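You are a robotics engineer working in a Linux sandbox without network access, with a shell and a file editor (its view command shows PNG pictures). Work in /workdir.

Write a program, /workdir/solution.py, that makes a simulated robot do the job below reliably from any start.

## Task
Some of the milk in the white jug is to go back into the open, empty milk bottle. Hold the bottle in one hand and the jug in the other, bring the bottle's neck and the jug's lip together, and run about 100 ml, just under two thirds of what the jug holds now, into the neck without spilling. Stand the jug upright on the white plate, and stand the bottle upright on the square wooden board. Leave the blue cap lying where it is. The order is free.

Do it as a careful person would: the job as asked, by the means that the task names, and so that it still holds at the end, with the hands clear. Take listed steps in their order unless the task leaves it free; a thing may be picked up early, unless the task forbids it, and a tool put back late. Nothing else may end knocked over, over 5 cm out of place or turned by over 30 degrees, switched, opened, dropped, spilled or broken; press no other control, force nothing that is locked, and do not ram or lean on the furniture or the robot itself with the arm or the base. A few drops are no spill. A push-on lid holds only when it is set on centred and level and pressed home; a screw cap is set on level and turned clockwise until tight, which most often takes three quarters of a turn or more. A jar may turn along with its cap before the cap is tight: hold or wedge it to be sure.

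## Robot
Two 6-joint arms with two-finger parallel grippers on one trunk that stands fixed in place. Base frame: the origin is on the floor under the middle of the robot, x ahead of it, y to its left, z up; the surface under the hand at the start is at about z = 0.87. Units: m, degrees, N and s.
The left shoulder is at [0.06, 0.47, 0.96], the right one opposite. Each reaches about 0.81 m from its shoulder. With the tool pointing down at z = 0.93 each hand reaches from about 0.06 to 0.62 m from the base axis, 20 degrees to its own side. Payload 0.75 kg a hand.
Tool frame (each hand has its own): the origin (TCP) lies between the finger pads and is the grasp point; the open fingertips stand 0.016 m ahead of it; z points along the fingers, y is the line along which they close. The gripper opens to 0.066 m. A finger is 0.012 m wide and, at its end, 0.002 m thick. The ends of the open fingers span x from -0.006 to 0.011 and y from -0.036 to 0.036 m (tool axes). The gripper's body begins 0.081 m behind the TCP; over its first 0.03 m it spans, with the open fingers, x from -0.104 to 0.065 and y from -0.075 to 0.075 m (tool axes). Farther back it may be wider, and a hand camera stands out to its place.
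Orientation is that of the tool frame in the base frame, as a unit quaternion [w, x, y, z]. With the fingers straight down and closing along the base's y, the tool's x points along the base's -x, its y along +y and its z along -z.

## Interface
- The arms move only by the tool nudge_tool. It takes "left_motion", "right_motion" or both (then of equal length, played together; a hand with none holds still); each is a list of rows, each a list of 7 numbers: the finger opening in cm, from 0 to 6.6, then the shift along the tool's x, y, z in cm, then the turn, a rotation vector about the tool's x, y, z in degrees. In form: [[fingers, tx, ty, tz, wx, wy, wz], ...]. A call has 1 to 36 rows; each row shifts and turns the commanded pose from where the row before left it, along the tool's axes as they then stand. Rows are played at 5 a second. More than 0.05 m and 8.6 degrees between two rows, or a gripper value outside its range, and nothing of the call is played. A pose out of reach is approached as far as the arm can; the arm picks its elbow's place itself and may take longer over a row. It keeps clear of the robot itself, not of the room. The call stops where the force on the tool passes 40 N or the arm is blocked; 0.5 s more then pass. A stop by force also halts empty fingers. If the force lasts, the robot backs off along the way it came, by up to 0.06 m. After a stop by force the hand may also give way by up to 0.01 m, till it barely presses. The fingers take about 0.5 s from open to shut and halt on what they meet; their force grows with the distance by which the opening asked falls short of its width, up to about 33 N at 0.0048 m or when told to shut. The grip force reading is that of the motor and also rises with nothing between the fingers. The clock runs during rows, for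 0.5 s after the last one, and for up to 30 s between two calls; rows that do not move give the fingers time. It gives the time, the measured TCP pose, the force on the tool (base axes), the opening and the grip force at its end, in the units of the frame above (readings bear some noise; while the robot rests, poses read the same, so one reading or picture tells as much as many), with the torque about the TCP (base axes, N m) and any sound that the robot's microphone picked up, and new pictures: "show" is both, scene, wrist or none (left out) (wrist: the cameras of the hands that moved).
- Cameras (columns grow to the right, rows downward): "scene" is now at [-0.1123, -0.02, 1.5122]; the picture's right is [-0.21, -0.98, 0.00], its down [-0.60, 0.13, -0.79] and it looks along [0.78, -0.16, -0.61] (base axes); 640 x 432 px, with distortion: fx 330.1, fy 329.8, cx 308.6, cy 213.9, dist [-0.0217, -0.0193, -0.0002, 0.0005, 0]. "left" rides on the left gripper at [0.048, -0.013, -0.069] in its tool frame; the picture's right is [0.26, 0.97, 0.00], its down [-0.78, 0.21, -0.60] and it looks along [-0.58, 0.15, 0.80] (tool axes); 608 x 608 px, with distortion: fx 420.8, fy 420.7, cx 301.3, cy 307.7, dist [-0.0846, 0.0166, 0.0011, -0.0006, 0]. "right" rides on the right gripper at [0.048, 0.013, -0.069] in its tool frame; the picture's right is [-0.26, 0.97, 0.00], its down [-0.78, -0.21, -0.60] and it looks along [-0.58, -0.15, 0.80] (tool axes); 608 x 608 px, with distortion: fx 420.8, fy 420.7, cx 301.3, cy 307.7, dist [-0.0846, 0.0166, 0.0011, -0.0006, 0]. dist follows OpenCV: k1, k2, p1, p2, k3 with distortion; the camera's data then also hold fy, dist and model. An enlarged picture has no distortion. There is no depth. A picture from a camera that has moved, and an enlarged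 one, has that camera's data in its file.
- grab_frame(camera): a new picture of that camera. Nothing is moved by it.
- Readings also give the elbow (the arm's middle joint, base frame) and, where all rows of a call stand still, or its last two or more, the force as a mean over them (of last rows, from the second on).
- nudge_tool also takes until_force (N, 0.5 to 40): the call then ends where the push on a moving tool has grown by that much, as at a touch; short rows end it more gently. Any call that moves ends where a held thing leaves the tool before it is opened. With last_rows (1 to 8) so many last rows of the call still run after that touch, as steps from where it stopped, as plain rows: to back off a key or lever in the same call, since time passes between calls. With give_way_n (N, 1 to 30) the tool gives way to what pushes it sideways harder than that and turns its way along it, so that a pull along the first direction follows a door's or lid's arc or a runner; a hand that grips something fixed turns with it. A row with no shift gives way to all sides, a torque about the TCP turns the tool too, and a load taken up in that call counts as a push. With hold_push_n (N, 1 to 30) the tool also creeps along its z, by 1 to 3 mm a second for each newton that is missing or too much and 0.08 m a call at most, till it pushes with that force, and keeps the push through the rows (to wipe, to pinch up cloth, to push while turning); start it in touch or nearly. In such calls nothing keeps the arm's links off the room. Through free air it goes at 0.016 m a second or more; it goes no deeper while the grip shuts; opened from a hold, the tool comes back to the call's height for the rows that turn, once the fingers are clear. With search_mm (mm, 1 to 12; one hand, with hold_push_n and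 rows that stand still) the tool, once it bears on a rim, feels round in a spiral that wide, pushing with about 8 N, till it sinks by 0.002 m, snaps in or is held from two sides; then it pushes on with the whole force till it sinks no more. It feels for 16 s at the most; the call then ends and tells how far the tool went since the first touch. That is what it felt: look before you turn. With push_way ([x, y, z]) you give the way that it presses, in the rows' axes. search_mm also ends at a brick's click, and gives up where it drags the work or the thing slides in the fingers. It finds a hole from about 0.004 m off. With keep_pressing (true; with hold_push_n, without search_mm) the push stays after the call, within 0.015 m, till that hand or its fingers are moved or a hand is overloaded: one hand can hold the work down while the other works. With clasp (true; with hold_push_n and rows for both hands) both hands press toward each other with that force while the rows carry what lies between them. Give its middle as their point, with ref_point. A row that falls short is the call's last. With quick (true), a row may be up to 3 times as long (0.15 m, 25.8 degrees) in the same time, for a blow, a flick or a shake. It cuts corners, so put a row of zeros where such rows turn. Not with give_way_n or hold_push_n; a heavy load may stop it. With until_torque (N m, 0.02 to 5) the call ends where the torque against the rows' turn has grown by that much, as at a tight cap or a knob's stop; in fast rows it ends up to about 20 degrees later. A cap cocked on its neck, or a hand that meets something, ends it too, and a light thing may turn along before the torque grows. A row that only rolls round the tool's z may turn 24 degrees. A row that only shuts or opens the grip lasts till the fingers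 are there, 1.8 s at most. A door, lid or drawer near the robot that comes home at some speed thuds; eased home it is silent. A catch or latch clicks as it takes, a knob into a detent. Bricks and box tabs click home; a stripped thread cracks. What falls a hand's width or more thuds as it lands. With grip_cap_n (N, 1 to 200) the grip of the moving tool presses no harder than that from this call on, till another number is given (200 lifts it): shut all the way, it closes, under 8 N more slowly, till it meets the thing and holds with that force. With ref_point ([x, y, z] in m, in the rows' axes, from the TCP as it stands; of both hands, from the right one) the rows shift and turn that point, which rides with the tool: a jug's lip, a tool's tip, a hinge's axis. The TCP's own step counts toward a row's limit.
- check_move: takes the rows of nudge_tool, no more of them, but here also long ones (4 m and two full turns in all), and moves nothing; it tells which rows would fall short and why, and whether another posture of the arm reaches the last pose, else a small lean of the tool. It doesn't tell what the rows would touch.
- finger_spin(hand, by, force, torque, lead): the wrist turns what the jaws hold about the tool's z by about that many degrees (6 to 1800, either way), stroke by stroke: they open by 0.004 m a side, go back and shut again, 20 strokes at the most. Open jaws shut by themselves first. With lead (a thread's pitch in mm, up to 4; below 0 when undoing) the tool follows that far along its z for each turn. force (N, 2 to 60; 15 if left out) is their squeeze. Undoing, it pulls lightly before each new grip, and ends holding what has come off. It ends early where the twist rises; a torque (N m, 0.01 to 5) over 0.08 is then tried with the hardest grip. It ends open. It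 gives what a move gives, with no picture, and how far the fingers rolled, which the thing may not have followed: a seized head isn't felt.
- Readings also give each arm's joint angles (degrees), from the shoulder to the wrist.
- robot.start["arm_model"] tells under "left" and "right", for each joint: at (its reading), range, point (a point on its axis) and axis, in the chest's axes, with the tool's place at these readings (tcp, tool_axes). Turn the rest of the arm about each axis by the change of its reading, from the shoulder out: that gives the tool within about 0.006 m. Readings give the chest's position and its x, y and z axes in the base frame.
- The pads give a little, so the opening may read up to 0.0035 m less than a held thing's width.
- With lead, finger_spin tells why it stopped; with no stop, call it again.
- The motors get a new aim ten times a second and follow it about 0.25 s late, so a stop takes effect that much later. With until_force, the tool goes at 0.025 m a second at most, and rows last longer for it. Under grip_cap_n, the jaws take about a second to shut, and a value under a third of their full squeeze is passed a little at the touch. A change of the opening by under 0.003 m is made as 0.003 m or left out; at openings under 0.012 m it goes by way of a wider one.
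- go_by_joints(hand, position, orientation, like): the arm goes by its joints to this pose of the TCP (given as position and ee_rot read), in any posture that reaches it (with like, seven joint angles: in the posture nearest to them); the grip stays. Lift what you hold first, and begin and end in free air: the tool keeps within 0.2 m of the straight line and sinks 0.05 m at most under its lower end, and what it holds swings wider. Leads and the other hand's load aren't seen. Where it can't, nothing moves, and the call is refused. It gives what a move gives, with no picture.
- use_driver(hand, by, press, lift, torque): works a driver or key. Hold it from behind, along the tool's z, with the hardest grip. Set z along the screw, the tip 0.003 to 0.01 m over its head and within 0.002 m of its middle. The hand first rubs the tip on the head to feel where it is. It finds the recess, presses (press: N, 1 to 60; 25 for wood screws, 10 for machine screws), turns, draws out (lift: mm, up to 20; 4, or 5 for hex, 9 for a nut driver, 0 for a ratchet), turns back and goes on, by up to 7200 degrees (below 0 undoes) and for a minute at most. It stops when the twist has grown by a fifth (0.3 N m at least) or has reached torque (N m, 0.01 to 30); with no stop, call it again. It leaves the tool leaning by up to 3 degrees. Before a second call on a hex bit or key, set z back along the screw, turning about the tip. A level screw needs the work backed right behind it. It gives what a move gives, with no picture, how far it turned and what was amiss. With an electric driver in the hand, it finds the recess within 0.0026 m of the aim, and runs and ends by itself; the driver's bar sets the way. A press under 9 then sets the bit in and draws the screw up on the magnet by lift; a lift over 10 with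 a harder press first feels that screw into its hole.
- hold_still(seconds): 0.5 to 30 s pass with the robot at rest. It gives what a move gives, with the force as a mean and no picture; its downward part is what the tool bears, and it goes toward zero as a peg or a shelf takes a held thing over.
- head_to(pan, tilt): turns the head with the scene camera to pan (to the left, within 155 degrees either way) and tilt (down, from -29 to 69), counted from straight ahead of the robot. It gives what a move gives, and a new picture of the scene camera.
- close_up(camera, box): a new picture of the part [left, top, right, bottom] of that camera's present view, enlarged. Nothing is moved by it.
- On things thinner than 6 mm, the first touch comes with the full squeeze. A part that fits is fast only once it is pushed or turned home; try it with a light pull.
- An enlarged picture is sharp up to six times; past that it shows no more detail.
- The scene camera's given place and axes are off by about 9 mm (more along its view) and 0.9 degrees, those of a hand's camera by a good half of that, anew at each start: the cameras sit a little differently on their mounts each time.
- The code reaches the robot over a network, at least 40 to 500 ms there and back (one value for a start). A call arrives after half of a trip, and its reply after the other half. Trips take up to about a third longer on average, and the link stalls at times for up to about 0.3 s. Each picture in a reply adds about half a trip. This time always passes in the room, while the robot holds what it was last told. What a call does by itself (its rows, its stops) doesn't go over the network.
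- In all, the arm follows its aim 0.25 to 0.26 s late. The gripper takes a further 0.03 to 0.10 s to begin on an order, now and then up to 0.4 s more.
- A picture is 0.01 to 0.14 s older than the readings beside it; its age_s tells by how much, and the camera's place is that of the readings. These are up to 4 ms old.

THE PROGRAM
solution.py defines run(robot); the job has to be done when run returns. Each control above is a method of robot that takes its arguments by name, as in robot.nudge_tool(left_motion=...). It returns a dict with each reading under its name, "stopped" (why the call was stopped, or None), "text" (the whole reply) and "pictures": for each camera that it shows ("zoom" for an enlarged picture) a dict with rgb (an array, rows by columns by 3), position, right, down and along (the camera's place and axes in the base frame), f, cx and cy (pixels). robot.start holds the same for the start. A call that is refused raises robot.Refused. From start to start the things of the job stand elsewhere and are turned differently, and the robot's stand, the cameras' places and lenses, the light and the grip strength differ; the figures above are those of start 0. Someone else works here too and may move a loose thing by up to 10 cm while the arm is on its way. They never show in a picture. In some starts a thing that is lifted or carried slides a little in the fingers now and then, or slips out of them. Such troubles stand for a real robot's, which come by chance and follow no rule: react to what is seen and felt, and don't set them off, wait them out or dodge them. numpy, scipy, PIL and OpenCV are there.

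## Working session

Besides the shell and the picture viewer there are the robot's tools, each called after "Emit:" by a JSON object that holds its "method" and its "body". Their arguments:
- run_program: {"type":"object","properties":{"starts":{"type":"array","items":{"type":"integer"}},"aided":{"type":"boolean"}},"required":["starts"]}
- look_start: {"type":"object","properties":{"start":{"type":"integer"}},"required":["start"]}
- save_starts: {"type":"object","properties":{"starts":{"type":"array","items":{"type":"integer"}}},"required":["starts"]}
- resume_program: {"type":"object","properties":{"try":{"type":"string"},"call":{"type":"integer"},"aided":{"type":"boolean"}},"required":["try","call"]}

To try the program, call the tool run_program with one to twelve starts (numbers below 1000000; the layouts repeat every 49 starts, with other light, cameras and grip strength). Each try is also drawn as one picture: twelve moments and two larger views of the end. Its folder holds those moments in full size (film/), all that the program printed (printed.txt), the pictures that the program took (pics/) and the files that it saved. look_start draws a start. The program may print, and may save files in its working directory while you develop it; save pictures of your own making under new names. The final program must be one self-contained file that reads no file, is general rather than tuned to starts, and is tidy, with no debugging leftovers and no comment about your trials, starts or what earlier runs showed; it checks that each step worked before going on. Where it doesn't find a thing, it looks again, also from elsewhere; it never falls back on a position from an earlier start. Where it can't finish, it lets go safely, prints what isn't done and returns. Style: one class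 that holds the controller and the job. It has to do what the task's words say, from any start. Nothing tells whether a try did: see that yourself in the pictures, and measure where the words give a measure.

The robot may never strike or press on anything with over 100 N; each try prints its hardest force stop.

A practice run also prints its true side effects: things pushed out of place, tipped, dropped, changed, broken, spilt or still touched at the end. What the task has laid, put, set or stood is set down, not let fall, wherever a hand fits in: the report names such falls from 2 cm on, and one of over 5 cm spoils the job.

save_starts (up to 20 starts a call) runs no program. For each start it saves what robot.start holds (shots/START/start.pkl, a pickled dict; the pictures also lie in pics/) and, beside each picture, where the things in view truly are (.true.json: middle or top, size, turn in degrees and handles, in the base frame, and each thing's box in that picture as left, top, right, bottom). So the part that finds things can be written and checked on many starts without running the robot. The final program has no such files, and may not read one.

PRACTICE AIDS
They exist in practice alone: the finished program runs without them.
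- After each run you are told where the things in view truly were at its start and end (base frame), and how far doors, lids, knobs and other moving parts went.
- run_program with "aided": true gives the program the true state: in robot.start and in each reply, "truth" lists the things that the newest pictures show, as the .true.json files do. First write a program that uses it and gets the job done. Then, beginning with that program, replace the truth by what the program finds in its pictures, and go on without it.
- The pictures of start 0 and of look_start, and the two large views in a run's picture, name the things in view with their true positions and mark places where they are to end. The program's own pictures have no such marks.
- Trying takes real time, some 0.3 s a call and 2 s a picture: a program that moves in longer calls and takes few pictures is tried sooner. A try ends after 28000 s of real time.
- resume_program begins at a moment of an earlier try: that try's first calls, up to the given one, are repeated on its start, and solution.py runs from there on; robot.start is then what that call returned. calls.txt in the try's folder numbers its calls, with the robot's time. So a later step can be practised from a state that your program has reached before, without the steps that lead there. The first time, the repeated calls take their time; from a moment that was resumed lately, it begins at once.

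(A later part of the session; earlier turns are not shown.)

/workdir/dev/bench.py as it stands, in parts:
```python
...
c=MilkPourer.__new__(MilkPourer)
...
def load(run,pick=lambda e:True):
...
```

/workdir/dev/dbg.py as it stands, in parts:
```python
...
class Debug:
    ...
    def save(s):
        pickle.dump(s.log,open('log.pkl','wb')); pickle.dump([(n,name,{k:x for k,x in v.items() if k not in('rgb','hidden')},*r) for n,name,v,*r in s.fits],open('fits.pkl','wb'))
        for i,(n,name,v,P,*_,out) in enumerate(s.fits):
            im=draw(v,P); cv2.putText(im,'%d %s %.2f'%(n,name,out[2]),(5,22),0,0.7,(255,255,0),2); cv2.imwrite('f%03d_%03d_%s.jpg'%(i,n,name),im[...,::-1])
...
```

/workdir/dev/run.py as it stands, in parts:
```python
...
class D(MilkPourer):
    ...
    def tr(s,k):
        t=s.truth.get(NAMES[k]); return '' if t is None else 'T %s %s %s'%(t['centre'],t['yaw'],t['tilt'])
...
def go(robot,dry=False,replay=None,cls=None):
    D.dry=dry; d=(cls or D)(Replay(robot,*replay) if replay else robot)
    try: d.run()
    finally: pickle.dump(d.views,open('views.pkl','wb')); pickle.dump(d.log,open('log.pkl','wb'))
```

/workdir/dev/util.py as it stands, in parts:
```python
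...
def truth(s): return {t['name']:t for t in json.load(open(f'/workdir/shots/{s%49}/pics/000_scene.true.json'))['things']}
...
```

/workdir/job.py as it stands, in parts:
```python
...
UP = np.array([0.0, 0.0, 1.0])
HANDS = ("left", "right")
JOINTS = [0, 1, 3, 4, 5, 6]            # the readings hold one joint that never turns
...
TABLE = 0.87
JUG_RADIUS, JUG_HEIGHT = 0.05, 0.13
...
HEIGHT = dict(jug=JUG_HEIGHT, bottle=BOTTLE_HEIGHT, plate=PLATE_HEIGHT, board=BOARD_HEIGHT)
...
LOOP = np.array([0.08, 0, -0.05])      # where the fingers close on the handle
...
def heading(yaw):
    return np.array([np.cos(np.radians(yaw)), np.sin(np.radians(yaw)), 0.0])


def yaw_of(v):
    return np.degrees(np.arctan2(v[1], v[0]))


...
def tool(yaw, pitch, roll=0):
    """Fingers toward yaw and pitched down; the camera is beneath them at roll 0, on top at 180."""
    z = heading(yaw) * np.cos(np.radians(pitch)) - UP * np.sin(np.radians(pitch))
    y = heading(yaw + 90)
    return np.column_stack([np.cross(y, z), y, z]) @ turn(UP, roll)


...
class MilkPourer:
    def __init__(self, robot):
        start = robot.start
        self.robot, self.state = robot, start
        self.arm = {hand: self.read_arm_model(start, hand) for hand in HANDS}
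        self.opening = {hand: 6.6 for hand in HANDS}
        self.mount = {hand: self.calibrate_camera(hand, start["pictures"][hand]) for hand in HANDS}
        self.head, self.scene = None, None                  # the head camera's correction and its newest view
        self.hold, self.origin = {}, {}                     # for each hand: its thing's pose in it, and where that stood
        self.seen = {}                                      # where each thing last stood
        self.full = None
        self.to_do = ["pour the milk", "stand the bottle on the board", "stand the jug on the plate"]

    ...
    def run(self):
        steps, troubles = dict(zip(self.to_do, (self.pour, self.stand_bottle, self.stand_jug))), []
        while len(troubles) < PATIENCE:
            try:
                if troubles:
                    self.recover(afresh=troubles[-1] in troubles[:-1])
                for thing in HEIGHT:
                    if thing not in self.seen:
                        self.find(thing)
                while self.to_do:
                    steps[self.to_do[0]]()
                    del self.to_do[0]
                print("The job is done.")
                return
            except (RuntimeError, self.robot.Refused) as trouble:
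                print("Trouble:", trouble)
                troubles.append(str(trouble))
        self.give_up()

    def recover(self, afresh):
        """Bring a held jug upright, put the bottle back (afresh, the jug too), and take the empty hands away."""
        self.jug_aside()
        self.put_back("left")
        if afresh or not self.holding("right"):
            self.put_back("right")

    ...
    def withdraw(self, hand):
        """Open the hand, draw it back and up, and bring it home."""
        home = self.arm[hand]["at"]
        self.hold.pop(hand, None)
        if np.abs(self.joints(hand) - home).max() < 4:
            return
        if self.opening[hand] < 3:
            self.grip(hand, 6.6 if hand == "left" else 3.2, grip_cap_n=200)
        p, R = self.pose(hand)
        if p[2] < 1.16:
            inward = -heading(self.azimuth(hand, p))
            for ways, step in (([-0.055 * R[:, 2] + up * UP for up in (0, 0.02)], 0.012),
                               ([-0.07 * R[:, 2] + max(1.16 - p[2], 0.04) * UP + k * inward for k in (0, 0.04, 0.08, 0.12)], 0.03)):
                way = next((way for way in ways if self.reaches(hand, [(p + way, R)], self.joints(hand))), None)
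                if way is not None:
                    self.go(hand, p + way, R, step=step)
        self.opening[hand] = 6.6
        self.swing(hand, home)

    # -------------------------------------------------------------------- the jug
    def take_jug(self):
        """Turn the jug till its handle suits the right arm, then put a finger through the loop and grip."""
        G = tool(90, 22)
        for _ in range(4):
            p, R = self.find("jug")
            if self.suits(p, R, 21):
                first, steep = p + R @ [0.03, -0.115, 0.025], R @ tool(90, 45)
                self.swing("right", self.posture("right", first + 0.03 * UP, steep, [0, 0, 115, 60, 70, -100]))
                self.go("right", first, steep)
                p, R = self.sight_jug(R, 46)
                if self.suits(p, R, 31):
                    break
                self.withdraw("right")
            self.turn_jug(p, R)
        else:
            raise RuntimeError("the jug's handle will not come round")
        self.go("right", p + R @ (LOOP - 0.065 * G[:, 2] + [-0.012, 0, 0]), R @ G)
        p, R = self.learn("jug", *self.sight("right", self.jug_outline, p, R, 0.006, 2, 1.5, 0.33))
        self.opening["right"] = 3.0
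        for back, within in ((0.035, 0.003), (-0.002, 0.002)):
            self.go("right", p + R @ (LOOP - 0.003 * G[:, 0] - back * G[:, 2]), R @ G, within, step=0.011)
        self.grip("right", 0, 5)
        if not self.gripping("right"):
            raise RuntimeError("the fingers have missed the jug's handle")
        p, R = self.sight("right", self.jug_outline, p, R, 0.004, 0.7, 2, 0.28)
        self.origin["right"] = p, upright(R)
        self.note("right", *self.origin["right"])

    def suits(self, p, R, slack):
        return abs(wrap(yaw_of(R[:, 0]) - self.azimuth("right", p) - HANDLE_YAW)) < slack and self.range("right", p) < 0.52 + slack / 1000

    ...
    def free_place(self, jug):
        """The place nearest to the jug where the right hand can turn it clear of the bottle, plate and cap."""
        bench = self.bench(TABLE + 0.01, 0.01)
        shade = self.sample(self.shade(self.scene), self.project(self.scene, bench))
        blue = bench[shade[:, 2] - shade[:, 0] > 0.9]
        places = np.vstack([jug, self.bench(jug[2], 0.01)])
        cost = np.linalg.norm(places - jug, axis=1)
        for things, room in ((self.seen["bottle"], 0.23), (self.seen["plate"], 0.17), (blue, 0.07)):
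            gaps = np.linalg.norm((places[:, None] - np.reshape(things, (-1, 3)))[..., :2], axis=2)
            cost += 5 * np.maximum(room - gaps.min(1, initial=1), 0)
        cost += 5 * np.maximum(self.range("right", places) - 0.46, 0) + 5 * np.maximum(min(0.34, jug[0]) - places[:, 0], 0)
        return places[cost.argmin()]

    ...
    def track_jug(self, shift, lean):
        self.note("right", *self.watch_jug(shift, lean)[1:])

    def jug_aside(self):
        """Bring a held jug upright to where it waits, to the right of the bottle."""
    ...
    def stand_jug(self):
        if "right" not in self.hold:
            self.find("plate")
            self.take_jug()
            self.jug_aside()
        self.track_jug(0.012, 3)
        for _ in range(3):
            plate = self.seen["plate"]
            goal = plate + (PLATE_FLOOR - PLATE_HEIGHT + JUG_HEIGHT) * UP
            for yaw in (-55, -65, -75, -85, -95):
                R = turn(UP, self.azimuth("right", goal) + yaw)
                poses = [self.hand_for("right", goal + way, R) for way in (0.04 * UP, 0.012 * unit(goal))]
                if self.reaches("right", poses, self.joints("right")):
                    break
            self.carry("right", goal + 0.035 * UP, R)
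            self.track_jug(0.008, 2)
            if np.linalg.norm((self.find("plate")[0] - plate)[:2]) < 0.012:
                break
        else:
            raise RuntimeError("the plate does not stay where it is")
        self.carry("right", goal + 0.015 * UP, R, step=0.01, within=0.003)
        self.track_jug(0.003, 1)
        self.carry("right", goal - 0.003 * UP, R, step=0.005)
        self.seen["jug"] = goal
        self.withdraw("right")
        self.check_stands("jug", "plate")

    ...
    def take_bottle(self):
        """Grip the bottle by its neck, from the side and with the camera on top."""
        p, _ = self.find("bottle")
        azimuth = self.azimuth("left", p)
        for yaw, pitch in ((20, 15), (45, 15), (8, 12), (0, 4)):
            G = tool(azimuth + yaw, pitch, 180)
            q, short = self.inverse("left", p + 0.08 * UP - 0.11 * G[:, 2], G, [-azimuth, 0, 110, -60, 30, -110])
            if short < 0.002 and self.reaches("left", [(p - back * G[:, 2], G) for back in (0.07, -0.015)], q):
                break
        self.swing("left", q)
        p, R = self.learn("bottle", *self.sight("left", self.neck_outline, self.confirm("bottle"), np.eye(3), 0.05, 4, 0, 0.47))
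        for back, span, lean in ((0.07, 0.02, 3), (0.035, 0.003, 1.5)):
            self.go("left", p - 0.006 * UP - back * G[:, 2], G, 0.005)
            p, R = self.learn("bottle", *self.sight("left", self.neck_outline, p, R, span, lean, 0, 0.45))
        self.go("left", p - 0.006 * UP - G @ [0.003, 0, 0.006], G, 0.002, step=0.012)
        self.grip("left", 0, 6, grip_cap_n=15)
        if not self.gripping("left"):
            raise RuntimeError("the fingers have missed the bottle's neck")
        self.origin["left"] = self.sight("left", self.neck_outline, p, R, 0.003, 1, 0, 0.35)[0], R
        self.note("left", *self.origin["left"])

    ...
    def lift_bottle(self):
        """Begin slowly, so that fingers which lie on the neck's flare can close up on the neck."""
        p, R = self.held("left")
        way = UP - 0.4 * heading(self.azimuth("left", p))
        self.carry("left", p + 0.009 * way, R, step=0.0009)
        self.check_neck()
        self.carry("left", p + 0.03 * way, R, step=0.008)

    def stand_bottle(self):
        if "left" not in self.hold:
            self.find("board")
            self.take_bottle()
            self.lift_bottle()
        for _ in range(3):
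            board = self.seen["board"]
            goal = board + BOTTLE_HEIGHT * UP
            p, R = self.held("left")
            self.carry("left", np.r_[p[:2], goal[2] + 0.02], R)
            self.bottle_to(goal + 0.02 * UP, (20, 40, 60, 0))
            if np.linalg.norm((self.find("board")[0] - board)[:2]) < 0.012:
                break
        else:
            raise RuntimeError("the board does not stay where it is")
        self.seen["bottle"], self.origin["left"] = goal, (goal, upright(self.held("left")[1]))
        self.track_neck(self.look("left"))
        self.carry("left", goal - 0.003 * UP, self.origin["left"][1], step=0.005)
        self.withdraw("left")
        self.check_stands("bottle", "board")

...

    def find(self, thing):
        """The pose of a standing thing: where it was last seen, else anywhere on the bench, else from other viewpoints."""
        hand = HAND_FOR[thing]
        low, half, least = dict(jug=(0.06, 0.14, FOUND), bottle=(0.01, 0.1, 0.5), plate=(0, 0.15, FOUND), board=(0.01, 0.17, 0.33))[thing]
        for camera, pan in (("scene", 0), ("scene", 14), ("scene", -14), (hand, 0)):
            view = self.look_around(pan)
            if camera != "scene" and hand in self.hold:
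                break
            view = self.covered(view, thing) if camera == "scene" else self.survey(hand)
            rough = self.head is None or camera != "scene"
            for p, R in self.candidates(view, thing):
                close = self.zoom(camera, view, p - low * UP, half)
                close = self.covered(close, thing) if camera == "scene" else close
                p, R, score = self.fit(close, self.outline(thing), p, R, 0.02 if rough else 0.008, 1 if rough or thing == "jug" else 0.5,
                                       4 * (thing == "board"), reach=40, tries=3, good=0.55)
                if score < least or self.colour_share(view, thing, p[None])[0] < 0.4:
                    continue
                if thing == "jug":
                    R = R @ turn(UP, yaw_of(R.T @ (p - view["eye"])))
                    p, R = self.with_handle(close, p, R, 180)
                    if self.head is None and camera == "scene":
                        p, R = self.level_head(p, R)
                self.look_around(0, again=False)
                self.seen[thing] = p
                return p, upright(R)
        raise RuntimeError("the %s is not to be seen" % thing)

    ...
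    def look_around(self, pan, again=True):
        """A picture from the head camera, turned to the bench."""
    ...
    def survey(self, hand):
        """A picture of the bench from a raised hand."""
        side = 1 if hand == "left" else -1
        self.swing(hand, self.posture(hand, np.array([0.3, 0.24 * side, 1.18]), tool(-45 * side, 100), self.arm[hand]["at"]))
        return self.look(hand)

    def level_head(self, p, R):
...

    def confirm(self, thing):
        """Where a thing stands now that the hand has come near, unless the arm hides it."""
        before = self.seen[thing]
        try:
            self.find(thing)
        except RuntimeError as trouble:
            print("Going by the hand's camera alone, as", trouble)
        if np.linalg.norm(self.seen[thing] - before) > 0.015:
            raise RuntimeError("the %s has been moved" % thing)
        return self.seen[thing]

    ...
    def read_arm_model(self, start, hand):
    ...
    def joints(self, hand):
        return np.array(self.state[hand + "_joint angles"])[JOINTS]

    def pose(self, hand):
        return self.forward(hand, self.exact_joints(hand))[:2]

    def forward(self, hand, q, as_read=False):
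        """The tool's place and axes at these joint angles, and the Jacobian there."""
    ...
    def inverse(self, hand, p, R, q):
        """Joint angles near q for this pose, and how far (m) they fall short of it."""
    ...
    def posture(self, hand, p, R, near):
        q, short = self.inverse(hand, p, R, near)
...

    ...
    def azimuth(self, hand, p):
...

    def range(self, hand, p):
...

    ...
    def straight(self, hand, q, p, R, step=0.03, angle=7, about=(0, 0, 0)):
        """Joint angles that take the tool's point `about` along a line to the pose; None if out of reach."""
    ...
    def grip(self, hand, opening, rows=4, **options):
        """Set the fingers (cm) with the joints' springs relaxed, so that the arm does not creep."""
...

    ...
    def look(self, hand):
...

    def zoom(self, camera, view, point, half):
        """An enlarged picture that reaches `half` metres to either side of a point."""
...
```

View /workdir/dev/v.png

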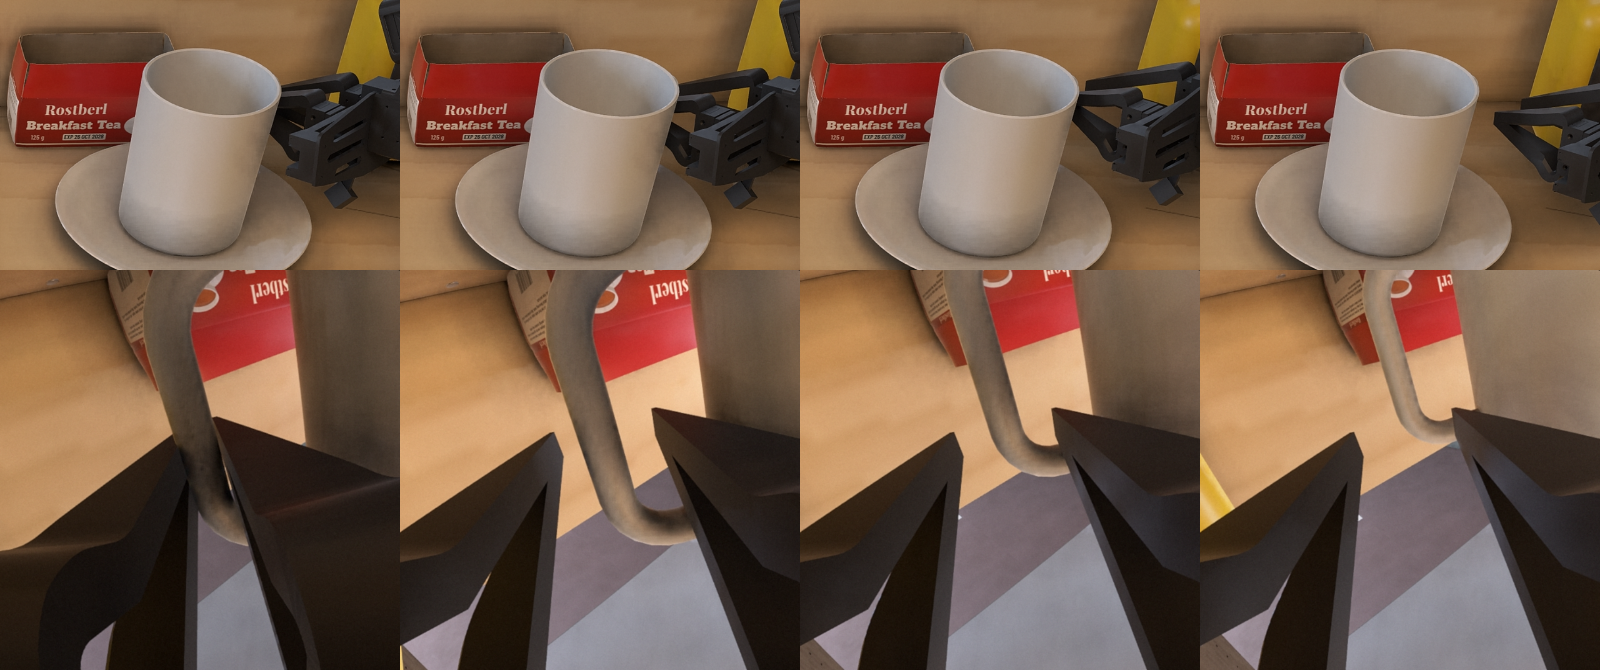

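```bash
cd /workdir; cat > /tmp/a.py <<'E'
import sys; sys.path.insert(0,'/workdir/dev')
from bench import *
log=pickle.load(open('/workdir/runs/027_start9/log.pkl','rb'))
c.state=log[0]; c.arm={h:c.read_arm_model(log[0],h) for h in HANDS}
q0=np.array(log[114]['right_joint angles'])[JOINTS]; q1=c.arm['right']['at']
for t in np.linspace(0,1,9):
    p,R,_=c.forward('right',q0+(q1-q0)*t); print(p,R[:,2])
for n in (112,113,114,115): print(log[n]['text'][:600].replace('\n',' | '))
E
python /tmp/a.py; cat > solution.py <<'E'
import sys; sys.path.insert(0,'/workdir/dev')
from run import *
class X(D):
    def snap(s):
        n=s.n
        v=s.zoom('scene',s.scene,s.seen['plate']+0.12*UP,0.22); cv2.imwrite('z%03d.png'%n,v['rgb'][...,::-1])
        v=s.look('right'); cv2.imwrite('r%03d.png'%n,v['rgb'][...,::-1]); print(n,s.tr('jug'),s.pose('right')[0])
    def swing(s,h,q):
        if s.n<114: return super().swing(h,q)
        s.snap(); q0=s.joints(h)
        for t in (0.25,0.5): super().swing(h,q0+(q-q0)*t); s.snap()
        raise SystemExit
def run(robot):
    try: go(robot,dry=True,replay=('027_start9',114),cls=X)
    except SystemExit: pass
E
```

```text
[ 0.7244 -0.3886  1.1631] [ 0.7643  0.5986 -0.2399]
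[ 0.6809 -0.3754  1.168 ] [ 0.6812  0.6315 -0.3704]
[ 0.6335 -0.3703  1.1683] [ 0.5924  0.6254 -0.5079]
[ 0.5829 -0.3733  1.1657] [ 0.4997  0.5812 -0.6423]
[ 0.5298 -0.3837  1.162 ] [ 0.404   0.5027 -0.7643]
[ 0.4746 -0.4003  1.1585] [ 0.3055  0.3963 -0.8658]
[ 0.4178 -0.4215  1.1563] [ 0.2043  0.2702 -0.9409]
[ 0.3597 -0.4453  1.156 ] [ 0.0999  0.134  -0.9859]
[ 0.3009 -0.4699  1.1578] [-0.0078 -0.0021 -1.    ]
time: 132.9 | left_position: [0.3002, 0.4688, 1.1653] | left_ee_rot: [0.013, -0.004, 1.0, -0.004] | left_wrist_force: [3.6, 0.1, -1.6] | left_mean force: [2.41, 0.21, -2.62] | left_torque: [-0.04, -0.27, -0.02] | left_width: 0.0654 | left_gripper_force: 0.0 | left_joint angles: [-0.1, -20.0, 0.0, 90.0, 0.5, 108.6, 0.5] | left_elbow: [0.0129, 0.47, 1.2619] | right_position: [0.7742, -0.3388, 0.9542] | right_ee_rot: [0.585, -0.274, 0.735, 0.208] | right_wrist_force: [0.8, -0.7, -3.8] | right_mean force: [-2.08, -0.21, -2.47] | right_torque: [-0.09, -0.06, -0.05] | right_width: 0.0322 | right_gripper_force: 0.0 | right_joint angl
time: 134.5 | left_position: [0.3002, 0.4688, 1.1655] | left_ee_rot: [0.013, -0.004, 1.0, -0.004] | left_wrist_force: [2.7, 0.7, -1.8] | left_torque: [-0.07, -0.19, -0.04] | left_width: 0.0654 | left_gripper_force: 0.1 | left_joint angles: [-0.1, -20.0, 0.0, 89.9, 0.5, 108.7, 0.5] | left_elbow: [0.0129, 0.47, 1.2619] | right_position: [0.7331, -0.3712, 0.9701] | right_ee_rot: [0.587, -0.271, 0.733, 0.211] | right_wrist_force: [25.3, 1.1, -7.7] | right_torque: [-0.31, 0.12, -0.38] | right_width: 0.0322 | right_gripper_force: 0.4 | right_joint angles: [-2.9, 43.7, 0.0, 70.2, 97.3, 42.0, -112.1] | right_elbow: [0.31, -0.4829, 1
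time: 136.5 | left_position: [0.3001, 0.4688, 1.1658] | left_ee_rot: [0.013, -0.004, 1.0, -0.004] | left_wrist_force: [2.8, 0.1, -0.8] | left_torque: [0.01, -0.2, -0.03] | left_width: 0.0654 | left_gripper_force: 0.2 | left_joint angles: [-0.1, -20.0, 0.0, 89.9, 0.5, 108.7, 0.5] | left_elbow: [0.0129, 0.47, 1.2619] | right_position: [0.7242, -0.3889, 1.1632] | right_ee_rot: [0.584, -0.261, 0.743, 0.197] | right_wrist_force: [-2.4, 1.0, -10.1] | right_torque: [0.03, -0.21, -0.33] | right_width: 0.0322 | right_gripper_force: 0.1 | right_joint angles: [-4.3, 33.4, 0.0, 50.2, 64.0, 46.7, -67.7] | right_elbow: [0.2739, -0.4861, 1
time: 140.9 | left_position: [0.2998, 0.469, 1.1663] | left_ee_rot: [0.014, -0.004, 1.0, -0.004] | left_wrist_force: [3.5, -0.3, 0.0] | left_torque: [-0.04, -0.14, -0.03] | left_width: 0.0654 | left_gripper_force: 0.0 | left_joint angles: [-0.1, -20.1, 0.0, 89.9, 0.5, 108.7, 0.5] | left_elbow: [0.0129, 0.47, 1.2619] | right_position: [0.29, -0.4684, 1.1651] | right_ee_rot: [0.016, 0.0, 1.0, 0.003] | right_wrist_force: [9.4, 0.9, 9.1] | right_torque: [0.07, -0.42, 0.05] | right_width: 0.0659 | right_gripper_force: 0.1 | right_joint angles: [0.1, -22.1, 0.0, 91.6, 0.4, 108.6, 0.1] | right_elbow: [0.0021, -0.47, 1.2599] | right j
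```

Emit:
{"method": "resume_program", "body": {"try": "027_start9", "call": 114, "aided": true}}

```text
start 9: the program ran to its end; ended at 150 s after 8 calls; force stops 0; side effects: water jug tipped; spilled 156 ml or g; water jug was dropped, not set down; something was spilt; picture: runs/029_start9/film.png
truly, at the start (base frame, m): milk bottle middle [0.517, -0.153, 0.991], turned -164.0 degrees; plastic water jug middle [0.398, -0.332, 0.935], turned 116.0 degrees; side plate middle [0.731, -0.298, 0.88], turned -3.0 degrees; veneered panel middle [0.43, 0.116, 0.879], turned 91.0 degrees; dish cloth middle [0.432, -0.568, 0.871], its own corners [[0.526, -0.667, 0.871], [0.532, -0.479, 0.871], [0.344, -0.472, 0.871], [0.338, -0.66, 0.871]], 100% lying open; sandwich press switch middle [0.579, 0.39, 0.898], turned to -7.0 degrees (shut -7.0, open 7.0); packet of digestives middle [0.619, -0.58, 0.903], turned -100.0 degrees; sandwich press plate middle [0.693, 0.5, 0.963], turned to -0.0 degrees (shut 0.0, open 100.0)
truly, at the end (base frame, m): milk bottle middle [0.424, 0.112, 1.009], turned -131.0 degrees; plastic water jug middle [0.478, -0.418, 0.909], turned -142.0 degrees; side plate middle [0.735, -0.301, 0.88], turned -4.0 degrees; veneered panel middle [0.43, 0.116, 0.879], turned 91.0 degrees; packet of digestives middle [0.619, -0.58, 0.903], turned -100.0 degrees; dish cloth middle [0.432, -0.568, 0.871], its own corners [[0.526, -0.667, 0.871], [0.532, -0.479, 0.871], [0.344, -0.472, 0.871], [0.338, -0.66, 0.871]], 100% lying open; sandwich press switch middle [0.579, 0.39, 0.898], turned to -7.0 degrees (shut -7.0, open 7.0); radio middle [0.832, -0.581, 0.966], turned -95.0 degrees; radio volume knob middle [0.776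, -0.628, 0.926], turned to 0.0 degrees (shut 0.0, open 270.0); sandwich press plate middle [0.693, 0.5, 0.963], turned to -0.0 degrees (shut 0.0, open 100.0)
truly, parts that move: sandwich press switch turns from -7 (shut) to 7 (open) degrees: -7 at the start, -7 to -7 on the way, -7 at the end; sandwich press plate turns from 0 (shut) to 100 (open) degrees: -0 at the start, -0 to -0 on the way, -0 at the end; radio tuning knob turns from 0 (shut) to 270 (open) degrees: 0 at the start, 0 to 0 on the way, 0 at the end; radio volume knob turns from 0 (shut) to 270 (open) degrees: 0 at the start, 0 to 0 on the way, 0 at the end
full 176
Poured 103 of 276 ml.
The bottle stands 9 mm from the middle of the board.
114 T [0.719, -0.378, 1.122] -71.0 48 [ 0.7185 -0.3946  1.1746]
117 T [0.618, -0.345, 1.12] -60.0 54 [ 0.6259 -0.3707  1.1803]
120 T [0.478, -0.418, 0.909] -142.0 89 [ 0.5199 -0.3784  1.1777]
```

```bash
cd /workdir; python - <<'E'
import cv2,glob,numpy as np
R='/workdir/runs/029_start9/'
a=[cv2.resize(cv2.imread(f),(640,432)) for f in sorted(glob.glob(R+'z*.png'))[:2]]
b=[cv2.resize(cv2.imread(f),(640,640))[:500] for f in sorted(glob.glob(R+'r*.png'))[:2]]
M=np.vstack([np.hstack(a),np.hstack(b)]); cv2.imwrite('/workdir/dev/v.png',M)
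E
```

```text
(no output)
```

View /workdir/dev/v.png

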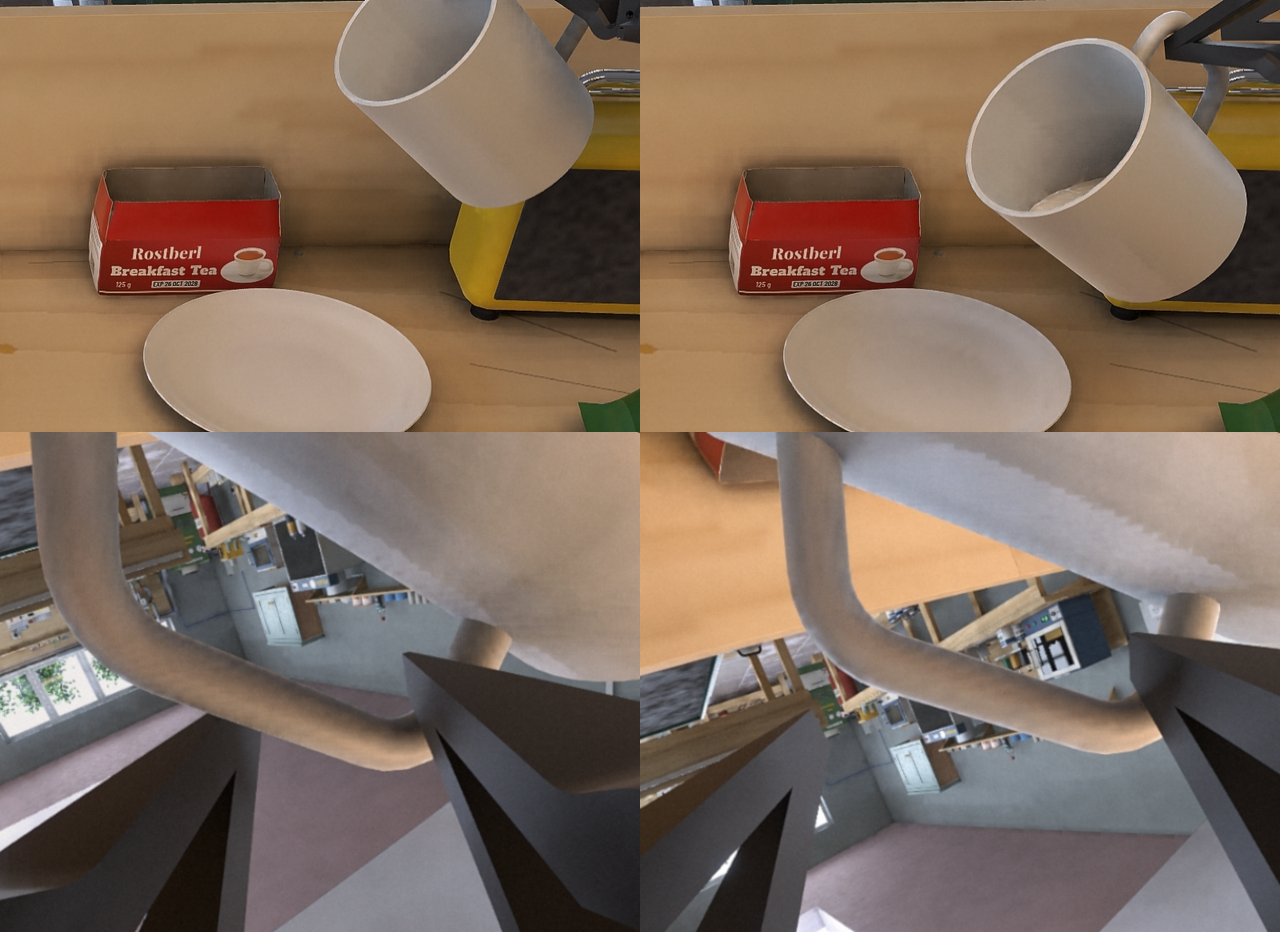

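```bash
cd /workdir; head -22 runs/027_start28/trace.txt | cut -c1-170; ls runs/027_start28/pics | head -8; python - <<'E'
from PIL import Image
import glob
f=sorted(glob.glob('/workdir/runs/027_start28/pics/*scene.png'))
Image.open(f[1]).resize((1280,864),Image.LANCZOS).crop((200,200,1080,700)).save('/workdir/dev/v.png')
E
```

```text
  0   0.0 find jug
  2   1.8   fit0 find body 0.58 [ 0.4194 -0.2227  1.0022] d [-4.6  1.3  2.2] tilt 0.3 yaw 157 T [0.412, -0.204, 0.935] 135.0 0
  2   1.8   colour jug [0.9957]
  2   1.8   fit1 with_handle jug 0.56 [ 0.4194 -0.2227  1.0023] d [-0.  0.  0.] tilt 0.3 yaw 134 T [0.412, -0.204, 0.935] 135.0 0
  2   1.8 find bottle
  4   1.8   fit2 find neck 0.56 [ 0.4362 -0.0372  1.107 ] d [ 4.2 -1.2 -3. ] tilt 0.1 yaw 176 T [0.442, -0.033, 0.991] -20.0 0
  4   1.8   colour bottle [0.9933]
  4   1.8 find plate
  6   1.8   fit3 find plate 0.12 [ 0.3519 -0.4611  0.8871] d [ 3.9 -5.1 -2.9] tilt 0.3 yaw 135 T [0.658, -0.056, 0.88] -91.0 0
  7   1.8   fit4 find plate 0.17 [ 0.6004 -0.4886  0.9037] d [16.4  3.4 13.7] tilt 0.1 yaw 145 T [0.658, -0.056, 0.88] -91.0 0
  8   1.8   fit5 find plate 0.10 [ 0.3602 -0.4952  0.8796] d [  8.2  -7.2 -10.4] tilt 0.4 yaw 134 T [0.658, -0.056, 0.88] -91.0 0
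 10   6.3   fit6 find plate 0.18 [ 0.5997 -0.4886  0.905 ] d [15.7 -4.6 15. ] tilt 0.3 yaw 144 T [0.658, -0.056, 0.88] -91.0 0
 11   6.3   fit7 find plate 0.12 [ 0.3476 -0.4598  0.8912] d [-0.4  0.2  1.2] tilt 0.2 yaw 134 T [0.658, -0.056, 0.88] -91.0 0
 12   6.3   fit8 find plate 0.08 [ 0.3525 -0.4924  0.8871] d [ 0.5 -0.4 -2.9] tilt 0.2 yaw 132 T [0.658, -0.056, 0.88] -91.0 0
 14   9.2   fit9 find plate 0.20 [ 0.5979 -0.4786  0.9099] d [ 5.9  1.4 19.9] tilt 0.6 yaw 147 T [0.658, -0.056, 0.88] -91.0 0
 15   9.2   fit10 find plate 0.18 [ 0.5897 -0.5037  0.9134] d [ 9.7  0.3 23.4] tilt 0.5 yaw 145 T [0.658, -0.056, 0.88] -91.0 0
 16   9.2   fit11 find plate 0.12 [ 0.3563 -0.4593  0.888 ] d [-3.7 -3.3 -2. ] tilt 0.4 yaw 138 T [0.658, -0.056, 0.88] -91.0 0
 17  12.0   EXC find the right hand cannot reach [ 0.3  -0.24  1.18]
 17  12.0 jug_aside
 17  12.0 put_back left
 17  12.0 withdraw left
 17  12.0 put_back right
000_left.json
000_left.png
000_right.json
000_right.png
000_scene.json
000_scene.png
001_scene.json
001_scene.png
```

View /workdir/dev/v.png

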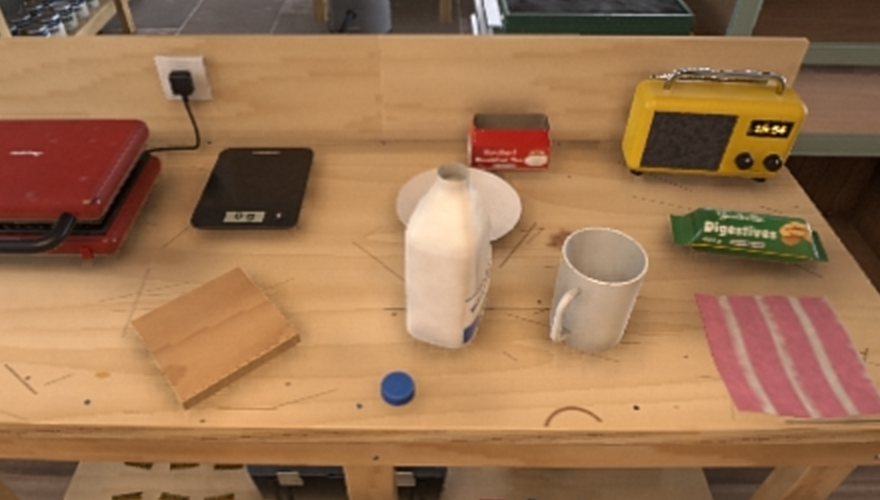

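```bash
cd /workdir; grep -n -E "take_bottle|EXC|mv l" runs/027_start12/trace.txt | head -24 | cut -c1-150; cat > /tmp/a.py <<'E'
import sys; sys.path.insert(0,'/workdir/dev')
from bench import *
from util import truth
log=pickle.load(open('/workdir/runs/027_start9/log.pkl','rb'))
c.state=log[0]; c.arm={h:c.read_arm_model(log[0],h) for h in HANDS}
print(c.arm['left']['range'].T, c.arm['left']['axis'], c.arm['left']['point'])
for d in ([35,-8,-5,0,-30,0],[35,-12,-8,0,-25,0]):
    p,R,_=c.forward('right',c.arm['right']['at']+d); print(p,R[:,2])
A={k:np.array([truth(s)[k]['centre'][:2] for s in range(49)]) for k in ('milk bottle','plastic water jug','side plate','veneered panel')}
for k,v in A.items(): print(k,v.min(0),v.max(0))
E
python /tmp/a.py
```

```text
121: 73  97.0 take_bottle
125: 76 106.2     mv l 36 [0.5007 0.0002 1.1877] [  48   18   76  -58    6 -113] w 0.066 F [-7.6, 14.1, 2.1]
126: 77 107.3     mv l 2 [ 0.47   -0.0396  1.1825] [  52   20   75  -64    1 -117] w 0.066 F [-6.0, 12.8, 5.1]
132: 80 107.3   EXC take_bottle the left hand cannot reach [ 0.49 -0.07  1.11]
133: 80 107.3   EXC pour the left hand cannot reach [ 0.49 -0.07  1.11]
139: 83 120.5     mv l 36 [0.3355 0.4674 1.1571] [  3 -18  90  -3 102  -7] w 0.066 F [12.6, -1.2, 8.8]
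140: 84 121.6     mv l 2 [0.3066 0.4684 1.1617] [  0 -20  91   0 108  -1] w 0.066 F [11.4, -0.8, 9.1]
142: 84 121.6 take_bottle
146: 87 130.1     mv l 36 [0.5129 0.0518 1.1927] [  49   14   69  -32   35 -122] w 0.066 F [-9.3, 12.8, -5.1]
147: 88 132.0     mv l 6 [ 0.4601 -0.0513  1.198 ] [  57   20   65  -38   23 -141] w 0.066 F [-9.5, 17.2, -5.6]
153: 92 134.4     mv l 3 [ 0.4881 -0.0735  1.1177] [  56   28   69  -69   13 -109] w 0.066 F [-0.7, -1.5, 4.7]
156: 94 135.8     mv l 2 [ 0.5109 -0.0959  1.1069] [  55   35   58  -52   14 -127] w 0.066 F [-9.0, 18.9, 0.6]
159: 96 137.4     mv l 3 [ 0.5311 -0.1168  1.0999] [  55   44   45  -39   18 -139] w 0.066 F [-12.5, 22.8, -1.3]
160: 97 139.3     mv l 6 [ 0.5307 -0.1175  1.1008] [  55   44   44  -38   18 -140] w 0.0359 F [-4.6, 9.8, 0.1]
166:101 143.7     mv l 11 [ 0.5304 -0.1165  1.1009] [  55   44   44  -37   19 -142] w 0.0356 F [14.4, -24.6, -1.3]
168:103 145.7     mv l 5 [ 0.5246 -0.1091  1.1253] [  55   41   45  -34   20 -145] w 0.0356 F [14.0, -22.5, -2.0]
169:104 147.8     mv l 7 [ 0.3839 -0.0968  1.1353] [ 69  22  76 -78  28 -95] w 0.0354 F [9.0, -21.1, -1.0]
170:105 148.7     mv l 1 [ 0.3822 -0.0973  1.1346] [ 70  22  76 -78  28 -95] w 0.0354 F [-2.7, 4.2, -5.0]
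208:132 186.2     mv l 1 [ 0.3817 -0.0974  1.142 ] [ 70  22  74 -76  29 -98] w 0.0354 F [2.0, -2.1, -9.4]
209:133 188.8     mv l 9 [0.4002 0.0805 1.1522] [ 62  -4 108 -91  32 -80] w 0.0354 F [8.0, -15.9, 0.1]
214:137 192.0     mv l 7 [0.4033 0.0769 1.1228] [ 61  -2 110 -96  32 -74] w 0.0354 F [2.0, -1.4, 9.7]
216:138 193.4     mv l 4 [0.4028 0.0762 1.1205] [ 61  -2 110 -96  32 -75] w 0.0656 F [2.1, -0.5, -1.9]
217:139 195.1     mv l 5 [0.3549 0.1023 1.1353] [ 67 -11 117 -91  37 -78] w 0.0656 F [7.9, -13.1, 0.5]
218:140 196.2     mv l 2 [0.341  0.1088 1.1764] [ 69 -14 113 -80  39 -91] w 0.0656 F [3.6, -1.5, -7.5]
[[-175. -104.    2. -175. -105. -175.]
 [ 175.   70.  178.  175.  126.  175.]] [[ 0.      0.     -1.    ]
 [ 0.0011  1.      0.    ]
 [ 0.0011  1.      0.    ]
 [-0.9489  0.0011 -0.3157]
 [ 0.0007  1.      0.0014]
 [ 0.0075 -0.0014  1.    ]] [[0.0602 0.4702 0.9118]
 [0.0602 0.4702 0.9599]
 [0.0176 0.4702 1.2628]
 [0.2074 0.47   1.3259]
 [0.3022 0.4699 1.3575]
 [0.3015 0.4701 1.2528]]
[ 0.3117 -0.2938  1.2631] [ 0.5548  0.3868 -0.7366]
[ 0.2821 -0.3146  1.2914] [ 0.5755  0.4013 -0.7126]
milk bottle [ 0.332 -0.153] [0.593 0.195]
plastic water jug [ 0.331 -0.4  ] [0.483 0.004]
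side plate [ 0.568 -0.32 ] [ 0.731 -0.023]
veneered panel [0.354 0.079] [0.547 0.459]
```

```bash
cd /workdir; cat > /tmp/a.py <<'E'
import sys; sys.path.insert(0,'/workdir/dev')
from bench import *
from util import truth
log=pickle.load(open('/workdir/runs/027_start9/log.pkl','rb'))
c.state=log[0]; c.arm={h:c.read_arm_model(log[0],h) for h in HANDS}
for r in (0.3,0.35,0.4,0.5,0.6,0.7,0.73,0.75,0.77,0.78,0.79,0.80):
    p=c.arm['left']['point'][0]*[1,1,0]+r*heading(-50)+1.11*UP; az=-50; out=[]
    for yaw,pitch in ((20,15),(45,15),(15,12),(12,8),(8,12),(0,15),(10,0),(10,-5),(0,-10),(0,4)):
        G=tool(az+yaw,pitch,180)
        q,short=c.inverse('left',p+0.08*UP-0.11*G[:,2],G,[-az,0,110,-60,30,-110]); m=abs(q[4]); ok=short<0.002
        for back in (0.07,0.035,-0.008):
            path=c.straight('left',q,p-0.006*UP-back*G[:,2],G,0.02) if ok else None
            if path is None: ok=False; break
            q=path[-1]; m=min(m,min(abs(x[4]) for x in path))
        out.append('%d,%d:%s'%(yaw,pitch,'%2.0f/%2.0f'%(m,q[2]) if ok else '  -  '))
    print(r,' '.join(out))
print(np.sort([c.range('left',np.array(truth(s)['milk bottle']['centre'])) for s in range(49)]).round(2))
E
python /tmp/a.py
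```

```text
0.3 20,15:45/145 45,15:78/134 15,12:36/148 12,8:31/151 8,12:20/149 0,15: 5/148 10,0:35/156 10,-5:42/158 0,-10:  -   0,4: 1/154
0.35 20,15:38/138 45,15:72/127 15,12:31/142 12,8:29/145 8,12:18/143 0,15:  -   10,0:36/149 10,-5:44/151 0,-10:  -   0,4:  -  
0.4 20,15:34/131 45,15:67/119 15,12:28/134 12,8:28/137 8,12:18/135 0,15:  -   10,0:36/141 10,-5:40/143 0,-10:  -   0,4:  -  
0.5 20,15:30/112 45,15:62/99 15,12:25/116 12,8:26/118 8,12:17/117 0,15:  -   10,0:28/122 10,-5:34/123 0,-10:  -   0,4:  -  
0.6 20,15:27/89 45,15:59/71 15,12:22/92 12,8:21/95 8,12:13/94 0,15:  -   10,0:25/99 10,-5:32/100 0,-10:  -   0,4:  -  
0.7 20,15:30/54 45,15:  -   15,12:21/60 12,8:16/64 8,12:12/62 0,15:  -   10,0:19/68 10,-5:25/70 0,-10:  -   0,4:  -  
0.73 20,15:31/36 45,15:  -   15,12:22/44 12,8:17/50 8,12:12/48 0,15:  -   10,0:15/56 10,-5:20/57 0,-10:  -   0,4:  -  
0.75 20,15:  -   45,15:  -   15,12:23/28 12,8:17/37 8,12:13/34 0,15:  -   10,0:14/45 10,-5:17/47 0,-10:  -   0,4:  -  
0.77 20,15:  -   45,15:  -   15,12:  -   12,8:18/13 8,12:  -   0,15:  -   10,0:14/28 10,-5:14/31 0,-10:  -   0,4:  -  
0.78 20,15:  -   45,15:  -   15,12:  -   12,8:  -   8,12:  -   0,15:  -   10,0:14/13 10,-5:14/13 0,-10:  -   0,4:  -  
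0.79 20,15:  -   45,15:  -   15,12:  -   12,8:  -   8,12:  -   0,15:  -   10,0:  -   10,-5:  -   0,-10:  -   0,4:  -  
0.8 20,15:  -   45,15:  -   15,12:  -   12,8:  -   8,12:  -   0,15:  -   10,0:  -   10,-5:  -   0,-10:  -   0,4:  -  
[0.43 0.49 0.49 0.53 0.53 0.53 0.54 0.54 0.55 0.56 0.56 0.57 0.57 0.58 0.58 0.58 0.58 0.6  0.6  0.6  0.6  0.61 0.61 0.62 0.62 0.63 0.63 0.63 0.63 0.63 0.64 0.64 0.65 0.65 0.65 0.65 0.66 0.66 0.66
 0.67 0.68 0.69 0.7  0.71 0.72 0.72 0.73 0.75 0.77]
```

```bash
cd /workdir; cp job.py dev/job_v3.py; python - <<'E'
s=open('job.py').read()
def rep(a,b):
    global s
    assert s.count(a)==1,(s.count(a),a)
    s=s.replace(a,b)
rep('''                for thing in HEIGHT:
                    if thing not in self.seen:
                        self.find(thing)
''','''                else:
                    self.take_stock()
''')
rep('''    def recover(self, afresh):''','''    def take_stock(self):
        for thing in HEIGHT:
            try:
                self.find(thing)
            except RuntimeError as trouble:
                print("For now,", trouble)

    def recover(self, afresh):''')
rep('''        home = self.arm[hand]["at"]
        self.hold.pop(hand, None)
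        if np.abs(self.joints(hand) - home).max() < 4:
            return
        if self.opening[hand] < 3:
            self.grip(hand, 6.6 if hand == "left" else 3.2, grip_cap_n=200)
        p, R = self.pose(hand)
        if p[2] < 1.16:
            inward = -heading(self.azimuth(hand, p))
''','''        home = self.arm[hand]["at"]
        self.hold.pop(hand, None)
        if np.abs(self.joints(hand) - home).max() < 4:
            return
        if self.opening[hand] < 3:
            self.grip(hand, 6.6 if hand == "left" else 3.2, grip_cap_n=200)
        if hand == "right" and self.in_loop:
            self.leave_loop()
        p, R = self.pose(hand)
        if p[2] < 1.16:
            inward = -heading(self.azimuth(hand, p))
''')
rep('''        self.opening["right"] = 3.0
        for back''','''        self.opening["right"], self.in_loop = 3.0, True
        for back''')
rep('''        self.full = None
''','''        self.in_loop, self.full = False, None               # whether a finger is in the jug's handle; the ml at first
''')
rep('''    def suits(self, p, R, slack):''','''    def leave_loop(self):
        """Draw the open finger out of the jug's handle, low and level, till the head sees the jug left behind."""
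        for _ in range(3):
            p, R = self.pose("right")
            ahead, low = heading(yaw_of(R[:, 2])), np.r_[p[:2], TABLE + JUG_HEIGHT + LOOP[2] - 0.005]
            for back in (0.003, 0.025, 0.06):
                self.go("right", low - back * ahead, R, step=0.008)
            if (self.find("jug")[0] - self.pose("right")[0]) @ ahead > 0.04:
                self.in_loop = False
                return
        raise RuntimeError("the finger does not come out of the jug's handle")

    def suits(self, p, R, slack):''')
rep('''        for things, room in ((self.seen["bottle"], 0.23), (self.seen["plate"], 0.17), (blue, 0.07)):''',
'''        for things, room in ((self.seen.get("bottle", []), 0.23), (self.seen.get("plate", []), 0.17), (blue, 0.07)):''')
rep('''            self.find("plate")
            self.take_jug()
            self.jug_aside()
        self.track_jug(0.012, 3)
        for _ in range(3):
            plate = self.seen["plate"]
''','''            self.take_jug()
            self.jug_aside()
        self.track_jug(0.012, 3)
        self.glance("plate")
        for _ in range(3):
            plate = self.seen["plate"]
''')
rep('''            self.find("board")
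            self.take_bottle()
            self.lift_bottle()
''','''            self.take_bottle()
            self.lift_bottle()
        self.glance("board")
''')
rep('''        for thing in HEIGHT:
            try:
                self.find(thing)
            except RuntimeError as trouble:
                print("For now,", trouble)
''','''        for thing in HEIGHT:
            try:
                self.find(thing)
            except RuntimeError as trouble:
                print("For now,", trouble)
''')
rep('''    def confirm(self, thing):
        """Where a thing stands now that the hand has come near, unless the arm hides it."""
        before = self.seen[thing]
        try:
            self.find(thing)
        except RuntimeError as trouble:
            print("Going by the hand's camera alone, as", trouble)
        if np.linalg.norm(self.seen[thing] - before) > 0.015:
''','''    def glance(self, thing):
        """Look for a thing with the head; one that is hidden for now is taken to stand where it was last seen."""
        try:
            self.find(thing, views=1 if thing in self.seen else 4)
        except RuntimeError:
            if thing not in self.seen:
                raise
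        return self.seen[thing]

    def confirm(self, thing):
        """Where a thing stands now that the hand has come near."""
        before = self.seen[thing]
        if np.linalg.norm(self.glance(thing) - before) > 0.015:
''')
rep('''    def find(self, thing):''','''    def find(self, thing, views=4):''')
rep('''("scene", -14), (hand, 0)):
            view = self.look_around(pan)
            if camera != "scene" and hand in self.hold:''','''("scene", -14), (hand, 0))[:views]:
            view = self.look_around(pan)
            if camera != "scene" and not self.at_home(hand):''')
rep('''        home = self.arm[hand]["at"]
        self.hold.pop(hand, None)
        if np.abs(self.joints(hand) - home).max() < 4:
            return
''','''        self.hold.pop(hand, None)
        if self.at_home(hand):
            return
''')
rep('''        self.swing(hand, home)
''','''        self.swing(hand, self.arm[hand]["at"])

    def at_home(self, hand):
        return np.abs(self.joints(hand) - self.arm[hand]["at"]).max() < 4
''')
rep('''        side = 1 if hand == "left" else -1
        self.swing(hand, self.posture(hand, np.array([0.3, 0.24 * side, 1.18]), tool(-45 * side, 100), self.arm[hand]["at"]))
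        return self.look(hand)
''','''        self.swing(hand, self.arm[hand]["at"] + [35 if hand == "left" else -35, -8, -5, 0, -20, 0])
        return self.look(hand)
''')
rep('''((20, 15), (45, 15), (8, 12), (0, 4))''','''((20, 15), (15, 12), (12, 8), (10, 2))''')
open('job.py','w').write(s)
E
cat > /tmp/a.py <<'E'
import sys; sys.path.insert(0,'/workdir/dev')
from bench import *
log=pickle.load(open('/workdir/runs/027_start9/log.pkl','rb'))
c.state=log[0]; c.arm={h:c.read_arm_model(log[0],h) for h in HANDS}
for h,d in (('right',[-35,-8,-5,0,-20,0]),('left',[35,-8,-5,0,-20,0]),('right',[35,-8,-5,0,-20,0])):
    p,R,_=c.forward(h,c.arm[h]['at']+d); print(h,p,R[:,2],c.arm[h]['axis'][0])
E
python /tmp/a.py
```

```text
right [ 0.289  -0.6301  1.2419] [ 0.4399 -0.3099 -0.8429] [0. 0. 1.]
left [0.2889 0.31   1.242 ] [ 0.442  -0.3085 -0.8423] [ 0.  0. -1.]
right [ 0.2891 -0.3096  1.2419] [ 0.4417  0.3073 -0.8429] [0. 0. 1.]
```

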